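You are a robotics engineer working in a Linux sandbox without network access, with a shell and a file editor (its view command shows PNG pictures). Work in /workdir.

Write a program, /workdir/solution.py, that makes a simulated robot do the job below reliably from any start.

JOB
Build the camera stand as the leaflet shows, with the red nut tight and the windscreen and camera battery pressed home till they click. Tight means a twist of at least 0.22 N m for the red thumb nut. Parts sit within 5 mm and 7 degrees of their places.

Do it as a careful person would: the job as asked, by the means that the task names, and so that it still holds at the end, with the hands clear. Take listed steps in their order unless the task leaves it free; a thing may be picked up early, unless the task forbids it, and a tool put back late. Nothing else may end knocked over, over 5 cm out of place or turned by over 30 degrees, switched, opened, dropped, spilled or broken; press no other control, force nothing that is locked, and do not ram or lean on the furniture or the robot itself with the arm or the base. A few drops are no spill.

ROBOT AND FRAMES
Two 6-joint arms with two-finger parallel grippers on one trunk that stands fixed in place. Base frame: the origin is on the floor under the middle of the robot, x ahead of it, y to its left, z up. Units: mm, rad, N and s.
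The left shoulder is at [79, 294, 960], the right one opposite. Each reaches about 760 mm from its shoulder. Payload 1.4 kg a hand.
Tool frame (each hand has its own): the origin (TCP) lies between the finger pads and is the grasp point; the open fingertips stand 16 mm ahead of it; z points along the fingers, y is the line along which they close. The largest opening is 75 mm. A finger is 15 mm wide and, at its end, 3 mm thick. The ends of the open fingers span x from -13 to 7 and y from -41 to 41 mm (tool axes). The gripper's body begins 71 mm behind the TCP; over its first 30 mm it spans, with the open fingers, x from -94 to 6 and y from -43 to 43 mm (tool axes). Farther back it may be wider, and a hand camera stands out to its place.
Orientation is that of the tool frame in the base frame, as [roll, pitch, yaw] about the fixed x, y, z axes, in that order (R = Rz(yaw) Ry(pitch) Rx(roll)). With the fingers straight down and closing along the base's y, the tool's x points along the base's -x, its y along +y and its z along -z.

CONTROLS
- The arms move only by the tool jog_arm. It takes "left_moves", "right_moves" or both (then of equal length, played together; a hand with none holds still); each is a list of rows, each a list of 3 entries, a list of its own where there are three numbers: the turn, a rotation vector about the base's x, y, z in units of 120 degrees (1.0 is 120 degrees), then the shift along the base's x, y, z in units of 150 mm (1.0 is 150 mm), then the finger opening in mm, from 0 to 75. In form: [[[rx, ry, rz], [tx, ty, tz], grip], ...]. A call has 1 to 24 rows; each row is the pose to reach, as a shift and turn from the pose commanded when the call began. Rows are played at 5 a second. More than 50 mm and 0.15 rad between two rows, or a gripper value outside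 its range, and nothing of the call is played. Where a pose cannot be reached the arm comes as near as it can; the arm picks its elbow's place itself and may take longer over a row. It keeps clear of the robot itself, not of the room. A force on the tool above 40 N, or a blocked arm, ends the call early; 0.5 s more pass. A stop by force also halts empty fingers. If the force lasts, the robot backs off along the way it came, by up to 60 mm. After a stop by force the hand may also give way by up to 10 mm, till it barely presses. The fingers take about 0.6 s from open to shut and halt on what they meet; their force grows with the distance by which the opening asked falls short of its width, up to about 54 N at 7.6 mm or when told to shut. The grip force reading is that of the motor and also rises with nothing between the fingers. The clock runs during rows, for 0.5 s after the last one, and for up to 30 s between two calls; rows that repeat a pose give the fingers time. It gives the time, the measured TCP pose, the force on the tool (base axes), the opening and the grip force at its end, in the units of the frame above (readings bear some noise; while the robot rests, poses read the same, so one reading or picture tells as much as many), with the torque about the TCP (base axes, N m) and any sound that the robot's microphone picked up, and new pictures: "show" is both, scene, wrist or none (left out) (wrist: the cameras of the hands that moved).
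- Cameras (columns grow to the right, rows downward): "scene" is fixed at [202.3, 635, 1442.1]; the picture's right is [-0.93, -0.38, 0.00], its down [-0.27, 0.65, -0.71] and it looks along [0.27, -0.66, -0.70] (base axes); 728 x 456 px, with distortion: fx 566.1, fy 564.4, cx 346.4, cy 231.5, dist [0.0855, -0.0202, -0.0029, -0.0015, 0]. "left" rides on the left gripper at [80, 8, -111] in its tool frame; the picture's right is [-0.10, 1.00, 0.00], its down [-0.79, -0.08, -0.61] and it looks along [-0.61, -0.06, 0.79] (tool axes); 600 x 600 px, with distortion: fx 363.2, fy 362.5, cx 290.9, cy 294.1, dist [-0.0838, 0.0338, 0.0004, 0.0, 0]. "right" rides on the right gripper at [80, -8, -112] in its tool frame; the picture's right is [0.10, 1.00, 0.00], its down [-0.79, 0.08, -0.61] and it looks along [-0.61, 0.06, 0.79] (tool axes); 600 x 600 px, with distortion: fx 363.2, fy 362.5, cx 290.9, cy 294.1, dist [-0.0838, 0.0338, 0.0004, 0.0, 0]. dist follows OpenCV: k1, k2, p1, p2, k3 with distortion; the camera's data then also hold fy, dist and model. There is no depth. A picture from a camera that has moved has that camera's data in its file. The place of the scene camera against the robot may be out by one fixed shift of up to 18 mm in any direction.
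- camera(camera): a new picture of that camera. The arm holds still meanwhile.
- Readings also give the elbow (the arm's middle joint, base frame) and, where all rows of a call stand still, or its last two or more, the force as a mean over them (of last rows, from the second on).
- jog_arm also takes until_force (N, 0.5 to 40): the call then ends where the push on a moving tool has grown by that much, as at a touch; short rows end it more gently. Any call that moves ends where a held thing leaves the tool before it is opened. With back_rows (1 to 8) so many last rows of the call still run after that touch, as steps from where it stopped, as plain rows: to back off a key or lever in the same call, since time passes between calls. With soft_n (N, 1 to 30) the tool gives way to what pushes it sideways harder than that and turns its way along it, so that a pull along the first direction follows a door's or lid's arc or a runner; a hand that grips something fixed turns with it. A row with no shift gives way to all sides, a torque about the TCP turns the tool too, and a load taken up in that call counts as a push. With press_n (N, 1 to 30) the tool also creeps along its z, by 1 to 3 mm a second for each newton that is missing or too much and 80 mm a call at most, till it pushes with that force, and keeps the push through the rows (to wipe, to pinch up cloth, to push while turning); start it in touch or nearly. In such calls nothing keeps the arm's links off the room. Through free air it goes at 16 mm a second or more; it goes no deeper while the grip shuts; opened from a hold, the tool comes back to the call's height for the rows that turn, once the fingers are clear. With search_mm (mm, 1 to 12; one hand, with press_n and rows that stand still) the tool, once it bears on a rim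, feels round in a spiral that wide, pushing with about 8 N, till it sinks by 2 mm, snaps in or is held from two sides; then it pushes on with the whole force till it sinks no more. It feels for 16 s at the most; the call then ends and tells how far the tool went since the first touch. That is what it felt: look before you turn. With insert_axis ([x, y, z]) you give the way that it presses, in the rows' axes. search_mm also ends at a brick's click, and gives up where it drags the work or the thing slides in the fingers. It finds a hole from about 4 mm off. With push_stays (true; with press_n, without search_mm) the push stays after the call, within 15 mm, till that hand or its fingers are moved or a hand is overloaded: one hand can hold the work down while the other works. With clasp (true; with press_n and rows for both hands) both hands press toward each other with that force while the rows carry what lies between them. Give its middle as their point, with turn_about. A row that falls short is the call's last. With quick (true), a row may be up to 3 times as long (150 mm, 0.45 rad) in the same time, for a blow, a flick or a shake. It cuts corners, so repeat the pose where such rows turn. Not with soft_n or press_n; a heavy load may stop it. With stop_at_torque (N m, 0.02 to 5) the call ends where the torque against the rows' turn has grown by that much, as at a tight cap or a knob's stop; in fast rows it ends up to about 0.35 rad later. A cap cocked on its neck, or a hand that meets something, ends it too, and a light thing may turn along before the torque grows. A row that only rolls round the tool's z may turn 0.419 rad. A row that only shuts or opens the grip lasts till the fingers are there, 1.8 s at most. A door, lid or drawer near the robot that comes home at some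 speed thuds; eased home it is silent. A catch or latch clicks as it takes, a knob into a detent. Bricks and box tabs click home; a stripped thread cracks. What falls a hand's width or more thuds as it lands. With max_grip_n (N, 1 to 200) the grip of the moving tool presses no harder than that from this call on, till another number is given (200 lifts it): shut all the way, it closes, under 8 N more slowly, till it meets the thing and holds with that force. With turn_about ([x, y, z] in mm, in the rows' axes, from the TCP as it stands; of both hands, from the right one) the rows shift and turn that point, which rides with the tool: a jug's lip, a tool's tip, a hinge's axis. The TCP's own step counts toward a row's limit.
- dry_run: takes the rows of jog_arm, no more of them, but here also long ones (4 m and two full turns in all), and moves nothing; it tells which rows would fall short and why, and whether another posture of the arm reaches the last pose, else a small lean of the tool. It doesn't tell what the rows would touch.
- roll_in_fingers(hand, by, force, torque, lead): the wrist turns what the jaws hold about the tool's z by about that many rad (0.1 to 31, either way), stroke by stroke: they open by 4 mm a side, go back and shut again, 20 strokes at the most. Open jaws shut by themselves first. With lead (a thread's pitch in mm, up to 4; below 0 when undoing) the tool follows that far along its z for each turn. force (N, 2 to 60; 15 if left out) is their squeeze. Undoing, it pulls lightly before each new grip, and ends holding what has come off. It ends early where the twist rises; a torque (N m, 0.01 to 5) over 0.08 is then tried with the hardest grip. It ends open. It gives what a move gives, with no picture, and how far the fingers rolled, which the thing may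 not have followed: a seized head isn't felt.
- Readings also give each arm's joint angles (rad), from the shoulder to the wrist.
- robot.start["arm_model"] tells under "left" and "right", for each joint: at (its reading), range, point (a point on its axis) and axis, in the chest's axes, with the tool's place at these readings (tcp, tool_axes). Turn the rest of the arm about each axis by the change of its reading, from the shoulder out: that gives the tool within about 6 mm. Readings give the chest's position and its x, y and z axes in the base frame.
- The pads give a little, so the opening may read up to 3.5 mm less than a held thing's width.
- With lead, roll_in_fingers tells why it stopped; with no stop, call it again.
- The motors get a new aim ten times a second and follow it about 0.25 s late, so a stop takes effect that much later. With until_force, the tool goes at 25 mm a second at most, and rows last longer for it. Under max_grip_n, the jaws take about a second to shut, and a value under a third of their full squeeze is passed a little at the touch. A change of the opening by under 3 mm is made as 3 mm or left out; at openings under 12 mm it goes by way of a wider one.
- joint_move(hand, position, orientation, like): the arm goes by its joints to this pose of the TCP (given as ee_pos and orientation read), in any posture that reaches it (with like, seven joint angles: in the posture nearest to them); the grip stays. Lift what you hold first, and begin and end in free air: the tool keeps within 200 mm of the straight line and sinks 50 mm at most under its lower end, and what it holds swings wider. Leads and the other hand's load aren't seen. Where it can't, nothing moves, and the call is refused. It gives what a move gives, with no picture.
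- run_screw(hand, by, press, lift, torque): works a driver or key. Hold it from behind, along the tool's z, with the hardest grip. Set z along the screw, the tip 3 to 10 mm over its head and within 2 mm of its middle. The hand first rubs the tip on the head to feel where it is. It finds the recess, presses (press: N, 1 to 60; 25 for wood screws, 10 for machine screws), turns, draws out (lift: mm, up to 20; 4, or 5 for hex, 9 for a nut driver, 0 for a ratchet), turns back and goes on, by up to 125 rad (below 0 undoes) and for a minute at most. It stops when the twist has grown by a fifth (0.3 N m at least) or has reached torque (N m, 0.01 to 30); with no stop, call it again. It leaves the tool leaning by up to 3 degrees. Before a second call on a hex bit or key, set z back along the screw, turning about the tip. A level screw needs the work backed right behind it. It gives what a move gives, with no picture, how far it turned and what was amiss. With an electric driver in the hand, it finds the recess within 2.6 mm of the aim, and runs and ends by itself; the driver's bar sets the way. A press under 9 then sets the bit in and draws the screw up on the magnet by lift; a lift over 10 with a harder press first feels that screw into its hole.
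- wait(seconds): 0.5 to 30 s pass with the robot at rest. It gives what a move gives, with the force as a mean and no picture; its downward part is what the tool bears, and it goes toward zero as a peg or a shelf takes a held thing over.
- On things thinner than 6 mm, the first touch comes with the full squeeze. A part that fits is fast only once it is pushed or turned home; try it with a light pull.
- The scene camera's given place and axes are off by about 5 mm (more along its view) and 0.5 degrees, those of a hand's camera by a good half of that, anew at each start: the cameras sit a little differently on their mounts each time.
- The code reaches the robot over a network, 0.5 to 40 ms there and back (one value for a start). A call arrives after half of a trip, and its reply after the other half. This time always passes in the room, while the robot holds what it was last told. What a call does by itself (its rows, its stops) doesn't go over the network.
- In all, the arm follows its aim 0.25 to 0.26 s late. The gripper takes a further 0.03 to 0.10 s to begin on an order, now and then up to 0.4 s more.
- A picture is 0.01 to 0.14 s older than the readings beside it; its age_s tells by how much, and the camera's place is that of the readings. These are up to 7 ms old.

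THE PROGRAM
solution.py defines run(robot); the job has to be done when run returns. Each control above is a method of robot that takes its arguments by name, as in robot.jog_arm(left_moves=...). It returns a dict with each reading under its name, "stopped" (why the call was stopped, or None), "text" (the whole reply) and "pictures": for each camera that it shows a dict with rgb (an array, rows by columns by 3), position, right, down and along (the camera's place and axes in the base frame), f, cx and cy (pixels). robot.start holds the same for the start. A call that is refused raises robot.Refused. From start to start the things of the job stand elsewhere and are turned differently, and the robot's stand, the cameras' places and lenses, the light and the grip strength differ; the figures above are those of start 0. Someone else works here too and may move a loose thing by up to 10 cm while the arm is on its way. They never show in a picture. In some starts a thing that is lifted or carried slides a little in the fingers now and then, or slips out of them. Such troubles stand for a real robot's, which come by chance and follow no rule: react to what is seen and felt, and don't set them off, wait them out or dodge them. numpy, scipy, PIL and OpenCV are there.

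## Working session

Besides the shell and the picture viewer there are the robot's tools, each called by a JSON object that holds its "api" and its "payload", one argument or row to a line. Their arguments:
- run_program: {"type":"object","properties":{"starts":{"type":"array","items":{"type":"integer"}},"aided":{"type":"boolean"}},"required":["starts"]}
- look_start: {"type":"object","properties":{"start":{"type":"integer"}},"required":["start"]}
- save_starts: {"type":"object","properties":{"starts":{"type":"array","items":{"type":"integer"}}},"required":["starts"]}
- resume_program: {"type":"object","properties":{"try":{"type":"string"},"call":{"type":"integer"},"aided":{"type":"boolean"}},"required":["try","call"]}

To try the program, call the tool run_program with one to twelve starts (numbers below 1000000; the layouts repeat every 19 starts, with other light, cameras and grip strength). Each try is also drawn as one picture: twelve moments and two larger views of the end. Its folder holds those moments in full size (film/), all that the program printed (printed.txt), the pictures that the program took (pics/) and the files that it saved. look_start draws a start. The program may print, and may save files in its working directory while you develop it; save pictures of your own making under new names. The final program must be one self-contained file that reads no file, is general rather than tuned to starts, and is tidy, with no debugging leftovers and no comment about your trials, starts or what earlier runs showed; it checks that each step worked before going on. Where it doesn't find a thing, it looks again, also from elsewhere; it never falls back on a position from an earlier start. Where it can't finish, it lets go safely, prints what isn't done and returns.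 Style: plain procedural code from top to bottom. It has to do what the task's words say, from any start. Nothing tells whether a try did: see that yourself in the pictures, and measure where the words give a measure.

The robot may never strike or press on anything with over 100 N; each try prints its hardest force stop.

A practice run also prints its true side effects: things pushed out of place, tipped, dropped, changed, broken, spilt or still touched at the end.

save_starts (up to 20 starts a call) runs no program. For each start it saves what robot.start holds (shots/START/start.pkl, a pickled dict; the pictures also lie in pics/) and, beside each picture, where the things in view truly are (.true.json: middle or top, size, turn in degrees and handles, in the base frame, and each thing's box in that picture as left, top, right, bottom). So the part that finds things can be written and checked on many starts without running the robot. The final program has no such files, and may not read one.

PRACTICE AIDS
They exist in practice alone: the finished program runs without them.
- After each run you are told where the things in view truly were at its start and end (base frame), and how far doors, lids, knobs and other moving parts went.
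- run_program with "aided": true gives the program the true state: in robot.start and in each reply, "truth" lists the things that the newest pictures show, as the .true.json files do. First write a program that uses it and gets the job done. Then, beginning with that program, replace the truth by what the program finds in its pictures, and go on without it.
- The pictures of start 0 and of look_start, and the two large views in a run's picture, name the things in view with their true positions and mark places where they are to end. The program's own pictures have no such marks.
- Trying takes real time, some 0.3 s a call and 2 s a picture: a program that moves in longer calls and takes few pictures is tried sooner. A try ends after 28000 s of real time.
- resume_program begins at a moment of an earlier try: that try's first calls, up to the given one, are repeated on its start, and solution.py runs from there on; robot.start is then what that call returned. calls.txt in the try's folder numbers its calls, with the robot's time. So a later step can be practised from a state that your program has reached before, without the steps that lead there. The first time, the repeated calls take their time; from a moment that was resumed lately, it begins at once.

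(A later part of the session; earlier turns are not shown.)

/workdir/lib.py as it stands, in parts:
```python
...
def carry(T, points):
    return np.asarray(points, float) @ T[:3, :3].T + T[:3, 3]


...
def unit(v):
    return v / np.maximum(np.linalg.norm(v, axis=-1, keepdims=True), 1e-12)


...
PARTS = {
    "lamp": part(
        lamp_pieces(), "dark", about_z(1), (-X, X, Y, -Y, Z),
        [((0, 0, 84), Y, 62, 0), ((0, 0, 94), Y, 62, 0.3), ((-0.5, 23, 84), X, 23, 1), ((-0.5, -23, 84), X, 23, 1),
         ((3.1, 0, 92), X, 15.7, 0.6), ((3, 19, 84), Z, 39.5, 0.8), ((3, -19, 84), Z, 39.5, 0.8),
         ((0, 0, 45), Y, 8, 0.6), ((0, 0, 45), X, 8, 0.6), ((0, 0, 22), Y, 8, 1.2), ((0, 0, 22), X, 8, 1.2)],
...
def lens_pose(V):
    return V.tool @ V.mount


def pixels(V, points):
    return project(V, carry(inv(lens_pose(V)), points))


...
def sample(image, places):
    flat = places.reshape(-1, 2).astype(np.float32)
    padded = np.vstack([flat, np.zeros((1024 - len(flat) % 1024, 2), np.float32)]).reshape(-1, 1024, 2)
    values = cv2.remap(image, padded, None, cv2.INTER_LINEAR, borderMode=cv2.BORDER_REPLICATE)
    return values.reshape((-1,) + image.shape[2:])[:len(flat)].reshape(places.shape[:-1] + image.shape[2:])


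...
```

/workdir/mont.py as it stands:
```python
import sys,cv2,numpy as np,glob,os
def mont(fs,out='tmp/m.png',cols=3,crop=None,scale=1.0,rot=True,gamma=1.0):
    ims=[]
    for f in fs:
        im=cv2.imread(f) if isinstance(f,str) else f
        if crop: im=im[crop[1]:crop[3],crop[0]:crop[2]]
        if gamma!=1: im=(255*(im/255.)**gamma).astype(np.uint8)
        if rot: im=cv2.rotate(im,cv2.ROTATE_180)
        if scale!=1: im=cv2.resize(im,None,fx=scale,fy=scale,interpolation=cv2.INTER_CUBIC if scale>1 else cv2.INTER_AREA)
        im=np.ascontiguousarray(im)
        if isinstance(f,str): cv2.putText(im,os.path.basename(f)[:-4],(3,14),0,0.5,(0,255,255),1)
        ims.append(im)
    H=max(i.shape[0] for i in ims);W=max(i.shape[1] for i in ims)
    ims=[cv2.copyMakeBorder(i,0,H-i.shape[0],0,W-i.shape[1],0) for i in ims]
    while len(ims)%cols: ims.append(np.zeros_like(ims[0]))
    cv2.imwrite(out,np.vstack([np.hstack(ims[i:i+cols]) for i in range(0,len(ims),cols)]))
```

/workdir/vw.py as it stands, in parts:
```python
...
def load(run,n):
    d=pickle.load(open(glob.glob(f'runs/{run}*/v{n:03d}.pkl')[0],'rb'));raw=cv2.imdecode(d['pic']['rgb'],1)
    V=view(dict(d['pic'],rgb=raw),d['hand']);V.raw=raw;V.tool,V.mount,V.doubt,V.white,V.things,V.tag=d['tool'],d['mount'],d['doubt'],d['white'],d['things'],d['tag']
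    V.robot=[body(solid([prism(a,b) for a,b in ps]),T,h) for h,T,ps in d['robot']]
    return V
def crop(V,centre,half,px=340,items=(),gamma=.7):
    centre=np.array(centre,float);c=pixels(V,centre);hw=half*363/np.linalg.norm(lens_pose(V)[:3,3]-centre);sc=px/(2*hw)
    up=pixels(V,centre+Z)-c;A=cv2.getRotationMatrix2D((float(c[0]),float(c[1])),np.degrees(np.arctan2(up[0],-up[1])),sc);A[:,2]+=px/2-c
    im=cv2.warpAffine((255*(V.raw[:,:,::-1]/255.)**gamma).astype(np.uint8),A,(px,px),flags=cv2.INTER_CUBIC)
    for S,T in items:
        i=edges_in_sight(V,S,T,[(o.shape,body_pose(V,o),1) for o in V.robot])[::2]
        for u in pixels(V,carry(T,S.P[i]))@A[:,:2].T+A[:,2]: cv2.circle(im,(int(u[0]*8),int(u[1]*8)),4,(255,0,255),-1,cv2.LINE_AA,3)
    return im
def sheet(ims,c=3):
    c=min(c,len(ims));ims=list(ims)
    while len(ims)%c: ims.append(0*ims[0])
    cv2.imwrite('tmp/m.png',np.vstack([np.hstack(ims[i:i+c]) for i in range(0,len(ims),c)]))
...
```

```bash
cd /workdir; for s in 102 104 106 107; do echo == $s; sed -n '/TEST DROP micro/,$p' runs/030_start$s/log.txt | grep -v "STATE\|make_sure" | cut -c1-170 | head -32; done
```

```text
== 102
[134 300s] TEST DROP microphone [  94.5 -149.4  112.4]
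[136 304s] TROUBLE mount:2333 mount:2183 bring_home:2087 put_in:1958 travel:943 play:2371 play:2255 play:821 Trouble('the microphone slipped out of the right hand')
[140 308s] hunt microphone
[142 313s]   look_at v040 right [  95.2 -149.1   50. ] kit 0.81
[144 317s]   look_at v041 right [ 130. -100.   50.] kit 0.82
[146 323s]   look_at v042 right [  40. -300.   50.] kit 0.86
[148 331s]   look_at v043 right [ 170. -330.   50.] kit 0.94
[150 342s]   look_at v044 right [-120. -200.   50.] kit 0.90
[150 342s]   adopt microphone [76.2 57.7 12. ] up [-1.   0.1  0. ] 1.00 0.00 57 [46, 45]
[153 359s]   look_at v045 left [76.2 59.6 11.9] kit 0.90
[153 359s]   adopt microphone [75.8 57.2 12.9] up [-1.   0.1  0.1] 0.68 0.44 135 [55, 50]
[156 366s]   look_at v046 left [75.8 59.1 12.7] kit 0.93
[158 370s]   look_at v047 left [77.  56.5 10.2] kit 0.94
[160 375s]   look_at v048 left [77.  56.5 10.2] kit 0.87
[160 375s] TROUBLE mount:2333 mount:2183 bring_home:2083 pick_up:1770 choose_pick:1632 Trouble('no grasp leads the microphone to its place')
[162 405s] hunt microphone
[164 411s]   look_at v049 left [77.  58.4 10.1] kit 0.91
[164 411s]   adopt microphone [ 114.1 -178.     9.5] up [-1.  -0.   0.1] 0.65 0.75 69 [45, 43, 38]
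[168 424s]   look_at v050 right [ 113.1 -176.4    9.2] kit 0.92
[168 424s]   adopt microphone [-91.2   5.2  12.2] up [-1. -0.  0.] 0.66 0.50 65 [38, 38]
[171 436s]   look_at v051 left [-91.2   3.2  12.1] kit 0.97
[173 438s] hunt microphone
[175 441s]   look_at v052 left [-91.2   5.2  12.2] kit 0.91
[175 441s]   adopt microphone [-89.3   4.8  13.4] up [-1. -0.  0.] 0.61 -0.53 137 [38]
[177 448s]   look_at v053 left [-89.2   2.9  13.4] kit 0.86
[179 457s]   look_at v054 left [-110.    0.   50.] kit 0.89
[181 466s]   look_at v055 left [-110.  200.   50.] kit 0.91
[184 479s]   look_at v056 right [-120. -200.   50.] kit 0.89
[184 479s]   adopt microphone [-94.5 -61.8   9.6] up [-1.   0.   0.1] 0.61 0.13 606 [171, 167]
[187 495s]   look_at v057 left [-94.5 -59.9   9.4] kit 0.89
[191 518s]   look_at v058 right [ 130. -100.   50.] kit 0.84
[191 518s]   adopt microphone [ 40.9 -96.7   8.3] up [-1.  -0.1  0.1] 0.74 -0.99 330 [104]
== 104
[128 362s] TEST DROP microphone [ 103.7 -170.5  106.5]
[130 366s] TROUBLE mount:2333 mount:2183 bring_home:2087 put_in:1958 travel:943 play:2371 play:2255 play:821 Trouble('the microphone slipped out of the right hand')
[134 370s] hunt microphone
[136 376s]   look_at v041 right [ 104.7 -170.5   50. ] kit 0.84
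[136 376s]   adopt microphone [  49.1 -186.2    9. ] up [-1. -0.  0.] 0.84 0.80 135 [105, 105]
[138 380s]   look_at v042 right [  51.  -185.9    8.9] kit 0.84
[138 380s]   adopt microphone [  49.  -186.4    8.9] up [-1.  0. -0.] 0.75 0.75 300 [182, 181]
[140 385s]   look_at v043 right [  47.1 -186.8    9. ] kit 0.82
[142 386s] hunt microphone
[144 389s]   look_at v044 right [  49.  -186.4    8.9] kit 0.85
[144 389s]   adopt microphone [  49.6 -185.2    9.1] up [-1.  0. -0.] 0.91 0.79 146 [120]
[146 394s]   look_at v045 right [  47.7 -185.5    9.1] kit 0.88
[146 394s]   adopt microphone [  47.9 -181.7    8.3] up [-1.  -0.1 -0. ] 0.84 0.63 327 [210, 210]
[148 400s]   look_at v046 right [  49.8 -181.4    8.3] kit 0.89
[150 403s]   look_at v047 right [  49.8 -181.4    8.3] kit 0.79
[152 406s]   look_at v048 right [  49.8 -181.4    8.3] kit 0.87
[154 408s] hunt microphone
[156 411s]   look_at v049 right [  47.9 -181.7    8.3] kit 0.90
[156 411s]   adopt microphone [ -13.4 -157.6   10.3] up [-1.  -0.  -0.1] 0.89 0.63 176 [135, 135, 61]
[158 416s]   look_at v050 right [ -15.3 -157.9   10.6] kit 0.89
[158 416s]   adopt microphone [ -13.7 -158.5   15.3] up [-1.   0.  -0.2] 0.78 0.52 354 [198, 194, 101]
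[160 421s]   look_at v051 right [ -15.5 -158.8   15.7] kit 0.83
[162 423s]   look_at v052 right [ -15.5 -158.8   15.7] kit 0.86
[164 426s]   look_at v053 right [ -15.5 -158.8   15.7] kit 0.90
[166 428s] hunt microphone
[168 431s]   look_at v054 right [ -13.7 -158.5   15.3] kit 0.87
[168 431s]   adopt microphone [ -14.1 -157.7   16.4] up [-1.   0.  -0.2] 0.90 0.65 176 [131]
[170 436s]   look_at v055 right [ -16.  -158.    16.8] kit 0.86
[170 436s]   adopt microphone [ -13.6 -157.8    8.9] up [-1.  0. -0.] 0.86 0.54 352 [230, 230, 141]
[172 442s]   look_at v056 right [ -15.4 -158.2    8.9] kit 0.88
[174 445s]   look_at v057 right [ -15.4 -158.2    8.9] kit 0.89
[177 454s]   look_at v058 right [ -15.4 -158.2    8.9] kit 0.85
== 106
[100 202s] TEST DROP microphone [ 116.  -230.5   91.2]
[102 205s] TROUBLE mount:2333 mount:2183 bring_home:2087 put_in:1958 travel:943 play:2371 play:2255 play:821 Trouble('the microphone slipped out of the right hand')
[106 209s] hunt microphone
[108 214s]   look_at v035 right [ 116.9 -230.2   50. ] kit 0.81
[110 218s]   look_at v036 right [  40. -300.   50.] kit 0.89
[112 224s]   look_at v037 right [ 170. -330.   50.] kit 0.93
[114 232s]   look_at v038 right [ 130. -100.   50.] kit 0.80
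[116 241s]   look_at v039 right [-120. -200.   50.] kit 0.89
[118 252s]   look_at v040 right [-100. -380.   50.] kit 0.86
[121 268s]   look_at v041 left [-110.    0.   50.] kit 0.91
[123 281s]   look_at v042 left [130. 130.  50.] kit 0.91
[125 293s]   look_at v043 left [-110.  200.   50.] kit 0.95
[127 307s]   look_at v044 left [ 40. 300.  50.] kit 0.92
[129 322s]   look_at v045 left [-100.  380.   50.] kit 1.00
[129 322s] TROUBLE mount:2333 mount:2178 recover:2171 hunt:1385 Trouble('the microphone is not to be found')
[131 340s] hunt microphone
[134 350s]   look_at v046 right [ 116.9 -230.2   50. ] kit 0.78
[136 355s]   look_at v047 right [  40. -300.   50.] kit 0.87
[138 361s]   look_at v048 right [ 170. -330.   50.] kit 0.92
[140 368s]   look_at v049 right [ 130. -100.   50.] kit 0.81
[142 376s]   look_at v050 right [-120. -200.   50.] kit 0.88
[144 386s]   look_at v051 right [-100. -380.   50.] kit 0.88
[147 403s]   look_at v052 left [-110.    0.   50.] kit 0.90
[149 413s]   look_at v053 left [130. 130.  50.] kit 0.90
[151 423s]   look_at v054 left [-110.  200.   50.] kit 0.95
[153 434s]   look_at v055 left [ 40. 300.  50.] kit 0.94
[155 447s]   look_at v056 left [-100.  380.   50.] kit 0.96
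[155 447s] TROUBLE mount:2333 mount:2178 recover:2171 hunt:1385 Trouble('the microphone is not to be found')
[157 460s] hunt microphone
[160 468s]   look_at v057 right [ 116.9 -230.2   50. ] kit 0.81
[162 473s]   look_at v058 right [  40. -300.   50.] kit 0.89
[164 479s]   look_at v059 right [ 170. -330.   50.] kit 0.91
== 107
[93 209s] TEST DROP microphone [  89.7 -134.6  115.3]
[95 212s] TROUBLE mount:2333 mount:2183 bring_home:2087 put_in:1958 travel:943 play:2371 play:2255 play:821 Trouble('the microphone slipped out of the right hand')
[99 216s] hunt microphone
[101 221s]   look_at v033 right [  90.  -134.6   50. ] kit 0.85
[103 226s]   look_at v034 right [ 130. -100.   50.] kit 0.84
[103 226s]   adopt microphone [76.9 56.3 15.1] up [-1.   0.   0.1] 0.71 0.00 142 [60, 58]
[106 239s]   look_at v035 left [76.9 58.2 14.8] kit 0.87
[109 253s]   look_at v036 right [  40. -300.   50.] kit 0.85
[111 263s]   look_at v037 right [ 170. -330.   50.] kit 0.84
[113 273s]   look_at v038 right [-120. -200.   50.] kit 0.87
[113 273s]   adopt microphone [77.  58.2 12.2] up [-1.  -0.  -0.1] 0.67 0.35 189 [70, 68]
[116 291s]   look_at v039 left [77.  56.3 12.4] kit 0.87
[116 291s]   adopt microphone [76.8 59.1 13.3] up [-1.  -0.  -0.2] 0.64 0.35 299 [96, 96]
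[119 308s]   look_at v040 left [76.8 57.2 13.6] kit 0.89
[121 312s]   look_at v041 left [76.8 57.2 13.6] kit 0.89
[123 314s] hunt microphone
[125 319s]   look_at v042 left [76.8 59.1 13.3] kit 0.87
[127 324s]   look_at v043 left [130. 130.  50.] kit 0.87
[127 324s]   adopt microphone [ 16.8 273.7  12.7] up [-1.   0.1 -0.2] 0.62 0.51 79 [47, 32]
[130 336s]   look_at v044 left [ 16.9 275.6  13. ] kit 0.84
[130 336s]   adopt microphone [201.3 354.6   5.9] up [-1.  -0.   0.1] 0.65 1.00 178 [98, 96, 90]
[133 349s]   look_at v045 left [201.6 356.5   5.8] kit 0.67
[133 349s] TROUBLE mount:2333 mount:2183 bring_home:2083 pick_up:1770 choose_pick:1632 Trouble('no grasp leads the microphone to its place')
[135 359s] hunt microphone
[137 362s]   look_at v046 left [199.1 353.9   6.4] kit 0.89
[137 362s]   adopt microphone [ 11.4 305.8   8.3] up [-1.  -0.1 -0. ] 0.82 1.00 87 [55, 47]
[139 369s]   look_at v047 left [ 11.7 303.9   8.4] kit 0.73
[139 369s]   adopt microphone [-13.7 316.4  10.7] up [-1.   0.1 -0.1] 0.66 0.77 93 [43]
[139 369s] TROUBLE mount:2333 mount:2183 bring_home:2083 pick_up:1770 choose_pick:1632 Trouble('no grasp leads the microphone to its place')
[141 395s] hunt microphone
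[143 399s]   look_at v048 left [-13.7 316.4  10.7] kit 0.86
[145 404s]   look_at v049 left [ 40. 300.  50.] kit 0.88
```

```bash
cd /workdir; cat vw.py om.py; sed -n '/^\[177 /,/DONE micro/p' runs/030_start104/log.txt | grep -v "STATE\|lean" | cut -c1-210 | tail -32
```

```text
from lib import *
import pickle,glob,sys
np.set_printoptions(precision=2,suppress=True,linewidth=200)
def load(run,n):
    d=pickle.load(open(glob.glob(f'runs/{run}*/v{n:03d}.pkl')[0],'rb'));raw=cv2.imdecode(d['pic']['rgb'],1)
    V=view(dict(d['pic'],rgb=raw),d['hand']);V.raw=raw;V.tool,V.mount,V.doubt,V.white,V.things,V.tag=d['tool'],d['mount'],d['doubt'],d['white'],d['things'],d['tag']
    V.robot=[body(solid([prism(a,b) for a,b in ps]),T,h) for h,T,ps in d['robot']]
    return V
def crop(V,centre,half,px=340,items=(),gamma=.7):
    centre=np.array(centre,float);c=pixels(V,centre);hw=half*363/np.linalg.norm(lens_pose(V)[:3,3]-centre);sc=px/(2*hw)
    up=pixels(V,centre+Z)-c;A=cv2.getRotationMatrix2D((float(c[0]),float(c[1])),np.degrees(np.arctan2(up[0],-up[1])),sc);A[:,2]+=px/2-c
    im=cv2.warpAffine((255*(V.raw[:,:,::-1]/255.)**gamma).astype(np.uint8),A,(px,px),flags=cv2.INTER_CUBIC)
    for S,T in items:
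        i=edges_in_sight(V,S,T,[(o.shape,body_pose(V,o),1) for o in V.robot])[::2]
        for u in pixels(V,carry(T,S.P[i]))@A[:,:2].T+A[:,2]: cv2.circle(im,(int(u[0]*8),int(u[1]*8)),4,(255,0,255),-1,cv2.LINE_AA,3)
    return im
def sheet(ims,c=3):
    c=min(c,len(ims));ims=list(ims)
    while len(ims)%c: ims.append(0*ims[0])
    cv2.imwrite('tmp/m.png',np.vstack([np.hstack(ims[i:i+c]) for i in range(0,len(ims),c)]))
if __name__=='__main__':
    sheet([cv2.resize(load(sys.argv[1],int(n)).raw[::-1,::-1,::-1],(400,400),interpolation=cv2.INTER_AREA) for n in sys.argv[2:]])
import sys,glob,cv2,numpy as np
run=glob.glob(f'runs/{sys.argv[1]}*')[0];ims=[]
for n in sys.argv[2:]:
    im=cv2.imread(f'{run}/o{int(n):03d}.jpg');cv2.putText(im,n,(3,14),0,0.5,(0,255,255),1);ims+=np.hsplit(im,im.shape[1]//im.shape[0])
c=min(4,len(ims))
while len(ims)%c: ims.append(0*ims[0])
cv2.imwrite('tmp/m.png',np.vstack([np.hstack(ims[i:i+c]) for i in range(0,len(ims),c)]))
[177 454s]   look_at v058 right [ -15.4 -158.2    8.9] kit 0.85
[177 454s] make_sure microphone [230, 230, 141] [] calls 7 changed False
[179 476s] take microphone left w16.0 slant[0. 0. 0.]0 p[ -49.1 -164.2   20.6] tilt29 az10 grasp [-11.    0.    7.6] [0.9 0.  0.5]
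[181 481s] o059 l kit0.78 (0.2 -0.1 -0.7|0.0 -0.0 0.1) microphone 0.83/144 (0.8 0.1 -0.5|-1.1 -0.3 0.0)
[187 488s] o060 l kit0.76 (-0.4 0.4 -1.1|0.1 0.0 -0.0) microphone 0.80/103 (0.1 -0.1 -0.2|0.1 0.1 -0.0)
[187 488s] hand_over p[-94.1  32.1  67.2] tilt47 az-74
[189 502s] o061 l kit0.81 (-1.3 -0.5 -1.1|-0.1 0.2 -0.1) microphone 0.90/101 (-0.1 -0.0 0.2|-0.0 -0.0 0.1)
[189 502s] take microphone right w16.0 slant[0. 0. 0.]0 p[-51.9 -16.1  64.9] tilt63 az76 grasp [-0.  -2.3 75.3] [ 0.   0.9 -0.5]
[191 507s] o062 r kit0.83 (0.9 -0.9 0.4|0.0 -0.1 -0.2) microphone 0.94/159 (0.2 0.6 -0.4|0.3 -0.3 0.1)
[198 519s] o063 r kit0.86 (1.0 -1.1 -0.3|-0.0 -0.0 -0.2) microphone 0.92/123 (-0.7 -0.0 0.6|0.6 1.3 0.3)
[198 519s] put_in microphone p[ 60.2 -78.2  83.1] tilt62 az45
[202 527s] o065 r kit0.91 (-1.2 0.8 1.0|0.1 -0.0 0.2) l kit0.82 (1.3 1.3 0.9|-0.1 -0.3 0.2) microphone 0.78/234 (0.0 0.1 0.1|-0.2 0.1 -0.2)
[202 527s] misfit 31.4 (6.3 2.1 -15.1|1.4 -2.0 -0.0) F [-0.7 -0.2  1.9]
[203 530s] home_in 1 (0.4 0.2 -1.1|0.3 -0.3 -0.0)
[205 530s] o067 r kit0.91 (-0.4 0.4 0.5|-0.0 -0.1 0.1) l kit0.82 (0.2 0.9 0.2|-0.0 -0.1 0.1) microphone 0.81/237 (-0.1 -0.0 -0.3|-0.2 -0.0 -0.1)
[205 530s] misfit 31.4 (0.6 0.4 -1.8|-0.4 0.4 -0.0) F [-3.9 -1.1  2.1]
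[209 538s] sink 4 reached 0.9 (-0.3 -1.0 0.9|0.6 -0.7 -0.0) F [-2.5 -2.2  5. ]
[211 538s] o069 r kit0.86 (-0.5 0.2 0.2|0.0 -0.0 0.0) l kit0.83 (-0.0 0.7 0.0|-0.0 -0.0 0.1) microphone 0.95/124 (-0.0 -0.0 -0.0|-0.2 -0.0 0.0)
[211 538s] misfit 0 (-0.2 0.4 -0.2|-0.5 0.4 0.0) F [-2.5 -2.2  5. ]
[211 538s] let_go F [-2.5 -2.2  5. ] slack (0.5 -0.1 -2.0|-0.0 -0.5 0.0)
[215 542s] o071 r kit0.84 (-0.8 0.4 -1.0|-0.0 0.1 0.1) l kit0.82 (-0.1 0.5 -0.0|-0.0 -0.0 0.1) microphone 0.87/204 (-0.1 -0.2 -0.2|-0.2 0.1 0.2)
[215 542s] DONE microphone offset 0.9 mm 0.3 deg
```

```bash
cd /workdir; sed -n '/DONE micro/,$p' runs/030_start104/log.txt | grep -E "take|put_in|press|TROUBLE|heard|sink|adopt|hand_over|set_down" | cut -c1-170 | head -24; cat > tmp/q.py <<'E'
import sys;sys.path.insert(0,'/workdir')
from vw import *
sheet([crop(load('030_start104',42),(49,-186,9),65,260),crop(load('030_start104',57),(-15,-158,9),65,260),crop(load('030_start106',35),(113,-232,44),65,260),crop(load('030_start102',40),(93,-150,44),65,260),
 crop(load('030_start104',71),(62,-76,50),65,260),crop(load('030_start100',28),(48,-139,2),65,260),crop(load('030_start101',20),(97,-145,14),65,260),crop(load('030_start103',25),(88,-153,14),65,260)],4)
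E
python tmp/q.py
```

```text
[219 552s] take windscreen left w30.0 slant[0. 0. 0.]0 p[-40.6 143.2  20.7] tilt46 az-22 grasp [-5.4  0.  16.6] [0.7 0.  0.7]
[227 579s] set_down [ -30.  -231.    14.9]
[235 623s] take windscreen right w30.0 slant[0. 0. 0.]0 p[ -30.  -256.9   21.5] tilt30 az90 grasp [ 6.7  0.  25.9] [-0.9  0.  -0.5]
[242 635s] put_in windscreen p[ 52.8 -78.5  96.4] tilt59 az15
[259 668s] sink 9 reached 0.4 (-1.0 0.5 2.4|-0.9 0.6 0.2) F [2.  1.9 0.9]
[265 671s] TROUBLE mount:2333 mount:2190 Trouble('the windscreen does not sit in its place')
[270 681s]   adopt windscreen [ 66.3 -78.1 102.1] up [-0.2 -0.1  1. ] 0.98 0.84 158 [162]
[272 684s]   adopt windscreen [ 64.7 -75.1 104.9] up [-0.2 -0.1  1. ] 0.97 0.79 313 [327]
[274 688s] take windscreen left w30.0 slant[0. 0. 0.]0 p[ 63.3 -72.9 108.7] tilt73 az-47 grasp [-2.6  0.  22.7] [ 1.   0.  -0.3]
[281 705s]    > jog_arm left {} F [-0.9, 0.5, -2.6] T [-0.02, -0.07, 0.0] w 29.1 11.2 | ['heard: thud']
[282 705s] put_in windscreen p[ 61.9 -75.2  94.7] tilt72 az-45
[297 731s] sink 3 reached 0.2 (0.4 -0.8 0.2|0.2 0.2 0.1) F [-1.   0.6  3. ]
[306 746s]   adopt windscreen [  32.  -155.7   15.3] up [-1. -0. -0.] 0.94 0.63 140 [168, 167]
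[309 756s]   adopt windscreen [  32.  -155.4   15.2] up [-1. -0. -0.] 0.94 0.71 288 [359, 359]
[309 756s] TROUBLE mount:2333 mount:2190 Trouble('the windscreen does not sit in its place')
[313 762s]   adopt windscreen [  31.7 -155.3   15. ] up [-1. -0. -0.] 1.00 0.79 145 [204]
[315 765s]   adopt windscreen [  31.8 -155.3   14.9] up [-1. -0.  0.] 0.99 0.79 291 [394]
[318 780s] take windscreen left w30.0 slant[0. 0. 0.]0 p[  35.8 -146.5   25.6] tilt33 az-107 grasp [-11.    0.   28.3] [ 0.9  0.  -0.5]
[326 796s] put_in windscreen p[ 55.5 -82.8  97.7] tilt56 az45
[343 829s] sink 5 reached -2.3 (1.2 3.8 -2.2|-3.5 2.2 0.1) F [-1.8  1.8  0.6]
[349 839s]   adopt windscreen [  60.4 -163.1   16.2] up [-1.  -0.  -0.1] 0.95 0.68 146 [170, 170]
[352 848s]   adopt windscreen [  60.6 -163.3   15.8] up [-1. -0. -0.] 0.90 0.72 289 [337, 336]
[352 848s] TROUBLE mount:2333 mount:2190 Trouble('the windscreen does not sit in its place')
[356 856s]   adopt windscreen [  60.5 -163.2   15.7] up [-1. -0. -0.] 0.99 0.81 147 [206]
```

View /workdir/tmp/m.png

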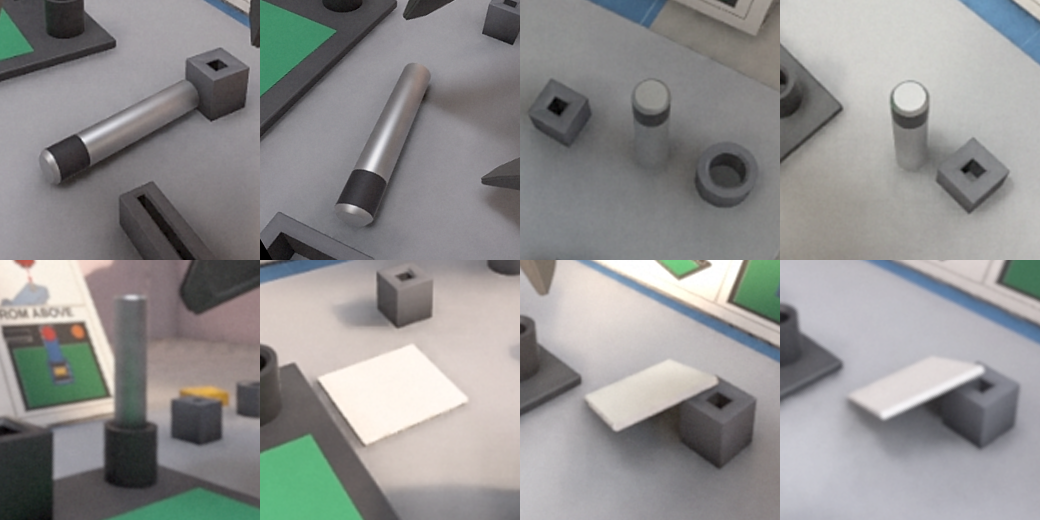

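```bash
cd /workdir; cat k4.py; grep -h "adopt \(post\|micro\|diffuser\)" runs/029*/log.txt runs/028*/log.txt | awk '{print $4, $(NF-3), $(NF-2), $(NF-1)}' | grep -v "\[" | sort | awk '{a[$1]=a[$1]" "$2"/"$3} END{for(k in a) print k, a[k]}'; cat > tmp/q.py <<'E'
import sys;sys.path.insert(0,'/workdir')
from vw import *
import re
ims=[]
for run in ('029_start28','029_start31','029_start33'):
    log=open(glob.glob(f'runs/{run}*/log.txt')[0]).read()
    n=int(re.findall(r'o(\d+) .*\n.*DONE micro',log)[0])
    for k in (n-1,n):
        V=load(run,k);T=V.things['microphone'][2];e=unit((lens_pose(V)[:3,3]-T[:3,3])*[1,1,0])
        zs=np.arange(64,90.);p=carry(T,np.outer(zs,Z))+8*e
        print(run,k,V.hand,' '.join('%d:%d'%(z,v) for z,v in zip(zs,sample(V.rgb,pixels(V,p)).mean(1))))
        ims.append(crop(V,carry(T,(0,0,75)),22,170,[(PARTS['microphone'],T)]))
sheet(ims,6)
E
python tmp/q.py
```

```text
from sv import *
import sys
res={}
for s in ([int(a) for a in sys.argv[1:]] or STARTS):
    views=survey(s);job=SimpleNamespace(things={},hands={});t=time.time();line=f'{s:2d} '
    for n in ('post','microphone','diffuser','nut','arm','windscreen','battery','lamp','camera'):
        S=PARTS[n];f=search(job,n,views,holder_poses(S));c=centre(s,n)
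        if not f: line+=f'{n[:3]} NONE | ';continue
        b=f[0];job.things[n]=b;e=np.linalg.norm(carry(b.pose,S.middle)-c) if c is not None else -1
        line+=f'{n[:3]} {e:.1f} {b.share:.2f}/{b.match:.1f} m{b.score-f[1].score if len(f)>1 else 999:.0f}{" BAD" if e>4 else ""}| '
    print(line,'%.1fs'%(time.time()-t),'lamp x up %.1f'%job.things['lamp'].pose[2,0] if 'lamp' in job.things else '');res[s]={n:b.pose for n,b in job.things.items()}
if len(sys.argv)==1: pickle.dump(res,open('tmp/found.pkl','wb'))
diffuser  0.61/0.12 0.62/0.10 0.62/0.23 0.62/0.64 0.63/0.67 0.72/-1.00 0.78/0.55 0.83/-0.41 0.85/0.66 0.86/-0.02 0.86/0.17 0.86/0.55 0.87/0.22 0.88/-1.00 0.88/0.56 0.88/0.62 0.89/0.07 0.90/0.58 0.91/-0.01 0.92/-0.02 0.92/0.62 0.94/0.08 0.94/0.82 0.95/0.68 0.95/0.71 0.96/0.72 0.97/0.48 0.97/0.68 0.98/0.43 0.99/0.56 0.99/0.70 0.99/0.78 0.99/0.82
microphone  0.87/0.52 0.90/0.71 0.90/0.78 0.91/0.64 0.91/0.80 0.92/0.49 0.92/0.82 0.93/0.95 0.94/0.85 0.94/0.87 0.94/0.87 0.94/0.90 0.94/0.91 0.95/0.87 0.95/0.91 0.95/0.94 0.96/0.81 0.96/0.85 0.96/0.87 0.96/0.93
post  0.81/-0.37 0.82/-0.05 0.84/0.00 0.85/-0.06 0.85/-0.07 0.87/-0.16 0.87/-0.51 0.88/-0.37 0.88/0.10 0.90/-0.06 0.90/-0.11 0.90/-0.26 0.90/-0.28 0.90/0.04 0.91/-0.07 0.91/-0.18 0.91/-0.23 0.92/0.06 0.93/-0.06 0.95/-0.16
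029_start28 44 right 64:115 65:116 66:118 67:119 68:121 69:122 70:120 71:122 72:116 73:40 74:28 75:28 76:27 77:26 78:26 79:28 80:27 81:26 82:27 83:27 84:29 85:30 86:30 87:31 88:93 89:167
029_start28 45 left 64:72 65:72 66:72 67:72 68:72 69:71 70:72 71:73 72:71 73:45 74:20 75:16 76:15 77:14 78:14 79:16 80:16 81:15 82:15 83:13 84:14 85:15 86:16 87:17 88:36 89:76
029_start31 58 right 64:125 65:124 66:121 67:119 68:119 69:118 70:119 71:120 72:119 73:48 74:29 75:29 76:29 77:30 78:31 79:32 80:31 81:32 82:32 83:32 84:32 85:33 86:32 87:34 88:92 89:193
029_start31 59 left 64:83 65:83 66:83 67:81 68:82 69:84 70:85 71:84 72:72 73:34 74:21 75:20 76:19 77:21 78:20 79:18 80:20 81:21 82:19 83:18 84:18 85:19 86:18 87:23 88:64 89:115
029_start33 39 right 64:100 65:99 66:99 67:100 68:102 69:103 70:104 71:107 72:100 73:52 74:22 75:23 76:23 77:22 78:24 79:23 80:24 81:24 82:24 83:23 84:23 85:24 86:25 87:26 88:66 89:130
029_start33 40 left 64:66 65:66 66:66 67:67 68:67 69:68 70:68 71:67 72:59 73:35 74:17 75:13 76:13 77:13 78:13 79:13 80:12 81:13 82:12 83:12 84:13 85:13 86:13 87:22 88:48 89:78
```

View /workdir/tmp/m.png

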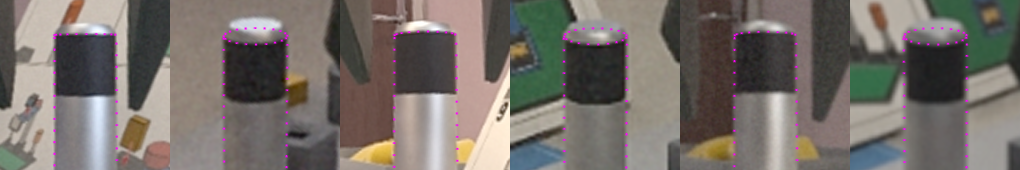

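```bash
cd /workdir; grep "adopt diffuser" runs/029*/log.txt runs/028*/log.txt | grep " 0\.[67][0-9] -\?[01]\.[0-9]* [0-9]* \[" | cut -c1-150; cat sv.py; cp -r src tmp/src_030
```

```text
runs/028_start25/log.txt:[19 40s]   adopt diffuser [  29.8 -255.7   25.6] up [ 0. -0.  1.] 0.78 0.55 423 [207]
runs/028_start25/log.txt:[101 198s]   adopt diffuser [ 55.6  76.1 129.1] up [-0.1  0.   1. ] 0.65 -0.30 136 [49, 48, 37]
runs/028_start31/log.txt:[120 226s]   adopt diffuser [  88.9 -465.6    5.9] up [-1.  -0.3 -0.1] 0.66 0.91 219 [90, 56]
runs/028_start31/log.txt:[127 240s]   adopt diffuser [ 238.2 -227.3   -2.2] up [-1. -0. -0.] 0.75 0.72 219 [134, 131]
runs/028_start31/log.txt:[129 246s]   adopt diffuser [ 241.  -226.7   -0.1] up [-1.  -0.1  0.1] 0.69 0.51 402 [199, 191, 105]
runs/028_start31/log.txt:[135 256s]   adopt diffuser [ 287.1 -231.9    3.4] up [-1.   0.1  0.1] 0.67 0.41 219 [106, 97]
runs/028_start31/log.txt:[139 266s]   adopt diffuser [ 237.1 -228.8    2.4] up [-1.  -0.1  0.1] 0.61 0.12 595 [191]
runs/028_start31/log.txt:[147 295s]   adopt diffuser [302.1 -74.3   1.6] up [-1.  -0.1 -0.2] 0.64 0.12 481 [170, 142]
runs/028_start31/log.txt:[159 360s]   adopt diffuser [ 231.5 -118.2    9.1] up [-0.9 -0.1  0.4] 0.60 0.30 1070 [446, 439, 420]
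runs/028_start31/log.txt:[162 380s]   adopt diffuser [ 238.4 -116.9    9.3] up [-0.9 -0.3  0.2] 0.62 0.23 1378 [490]
runs/028_start31/log.txt:[166 397s]   adopt diffuser [ 305.  -145.1    3.9] up [-0.9 -0.3 -0.3] 0.77 0.61 219 [154, 142, 105]
runs/028_start31/log.txt:[168 401s]   adopt diffuser [228.5  13.1  -1.1] up [-1.   0.1  0. ] 0.60 0.35 438 [153, 151]
runs/028_start31/log.txt:[176 420s]   adopt diffuser [239.3 -94.5   2.9] up [-1.   0.2 -0. ] 0.62 0.10 180 [61]
runs/028_start31/log.txt:[180 433s]   adopt diffuser [ 246.4 -136.9   -0.6] up [-1.   0.1 -0. ] 0.62 0.64 180 [87]
runs/028_start31/log.txt:[184 442s]   adopt diffuser [ 237.3 -137.    -2.2] up [-1.  0.  0.] 0.64 0.50 219 [108, 106, 100]
runs/028_start31/log.txt:[211 548s]   adopt diffuser [65.4 58.2  6.8] up [-1.  -0.1 -0. ] 0.63 0.67 91 [39]
runs/028_start31/log.txt:[213 560s]   adopt diffuser [60.3 58.6  8.7] up [-1. -0. -0.] 0.72 -1.00 288 [109]
from lib import *
import pickle,glob,lay,time
from mont import mont
np.set_printoptions(precision=2,suppress=True,linewidth=200)
NAMES=dict(lamp='small lamp',diffuser='white diffuser',microphone='silver microphone',windscreen='orange windscreen',post='silver post',arm='blue camera arm',nut='red thumb nut',camera='black camera',battery='yellow camera battery')
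def survey(s):
    f=sorted(glob.glob(f'runs/00[78]_start{s}/views.pkl'))[-1];out=[]
    for d in pickle.load(open(f,'rb')):
        V=view(d['pic'],d['hand']);V.raw=d['pic']['rgb'];V.tool,V.mount,V.doubt,V.robot=d['tool'],d['mount'],d['doubt'],[body(gripper(75,True),np.eye(4),V.hand)]
        b=body(KIT,np.eye(4));W=copy(V);W.doubt=np.eye(6)*1e-10;settle([W],[b],(1,));V.share=b.share
        if V.share<.65:
            V.doubt=np.diag([8,8,8,.03,.03,.03])**2;rng=np.random.default_rng(0);V=max((fit_kit(V,[],(14,10,7,5,3,2,1.5,1,1),rng.normal(size=6)*[6,6,6,.02,.02,.02]) for k in range(20)),key=lambda V:V.met);V.doubt=V.left
        V.white=np.median(sample(V.rgb,pixels(V,BOARD_POINTS[in_sight(V,BOARD_POINTS,[(V.robot[0].shape,V.tool,3)])])),0)
        if V.share>0.65: out.append(V)
    return out
def centre(s,n):
    t=lay.truth(s).get(NAMES[n])
    return None if t is None else np.array(t['centre'])-[*lay.KITS[s],745]
STARTS=[0,1,2,3,4,5,6,7,8,9,11,12,13,15]
def overlay(V,items,centre,half,px=220,extra=None):
    """items: (shape,pose,colour)"""
    c=pixels(V,np.array(centre,float));hw=half*363/np.linalg.norm(lens_pose(V)[:3,3]-centre);sc=px/(2*hw)
    A=np.array([[-sc,0,px/2+sc*c[0]],[0,-sc,px/2+sc*c[1]]])
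    src=(255*(V.raw[:,:,::-1]/255.)**0.7).astype(np.uint8) if extra is None else cv2.cvtColor(np.uint8(127+127*extra),cv2.COLOR_GRAY2BGR)
    im=cv2.warpAffine(src,A,(px,px),flags=cv2.INTER_CUBIC)
    for S,T,col in items:
        i=edges_in_sight(V,S,T,[(o.shape,body_pose(V,o),1) for o in V.robot])
        for u in pixels(V,carry(T,S.P[i]))@A[:,:2].T+A[:,2]: cv2.circle(im,(int(u[0]*8),int(u[1]*8)),5,col,-1,cv2.LINE_AA,3)
    return im
```

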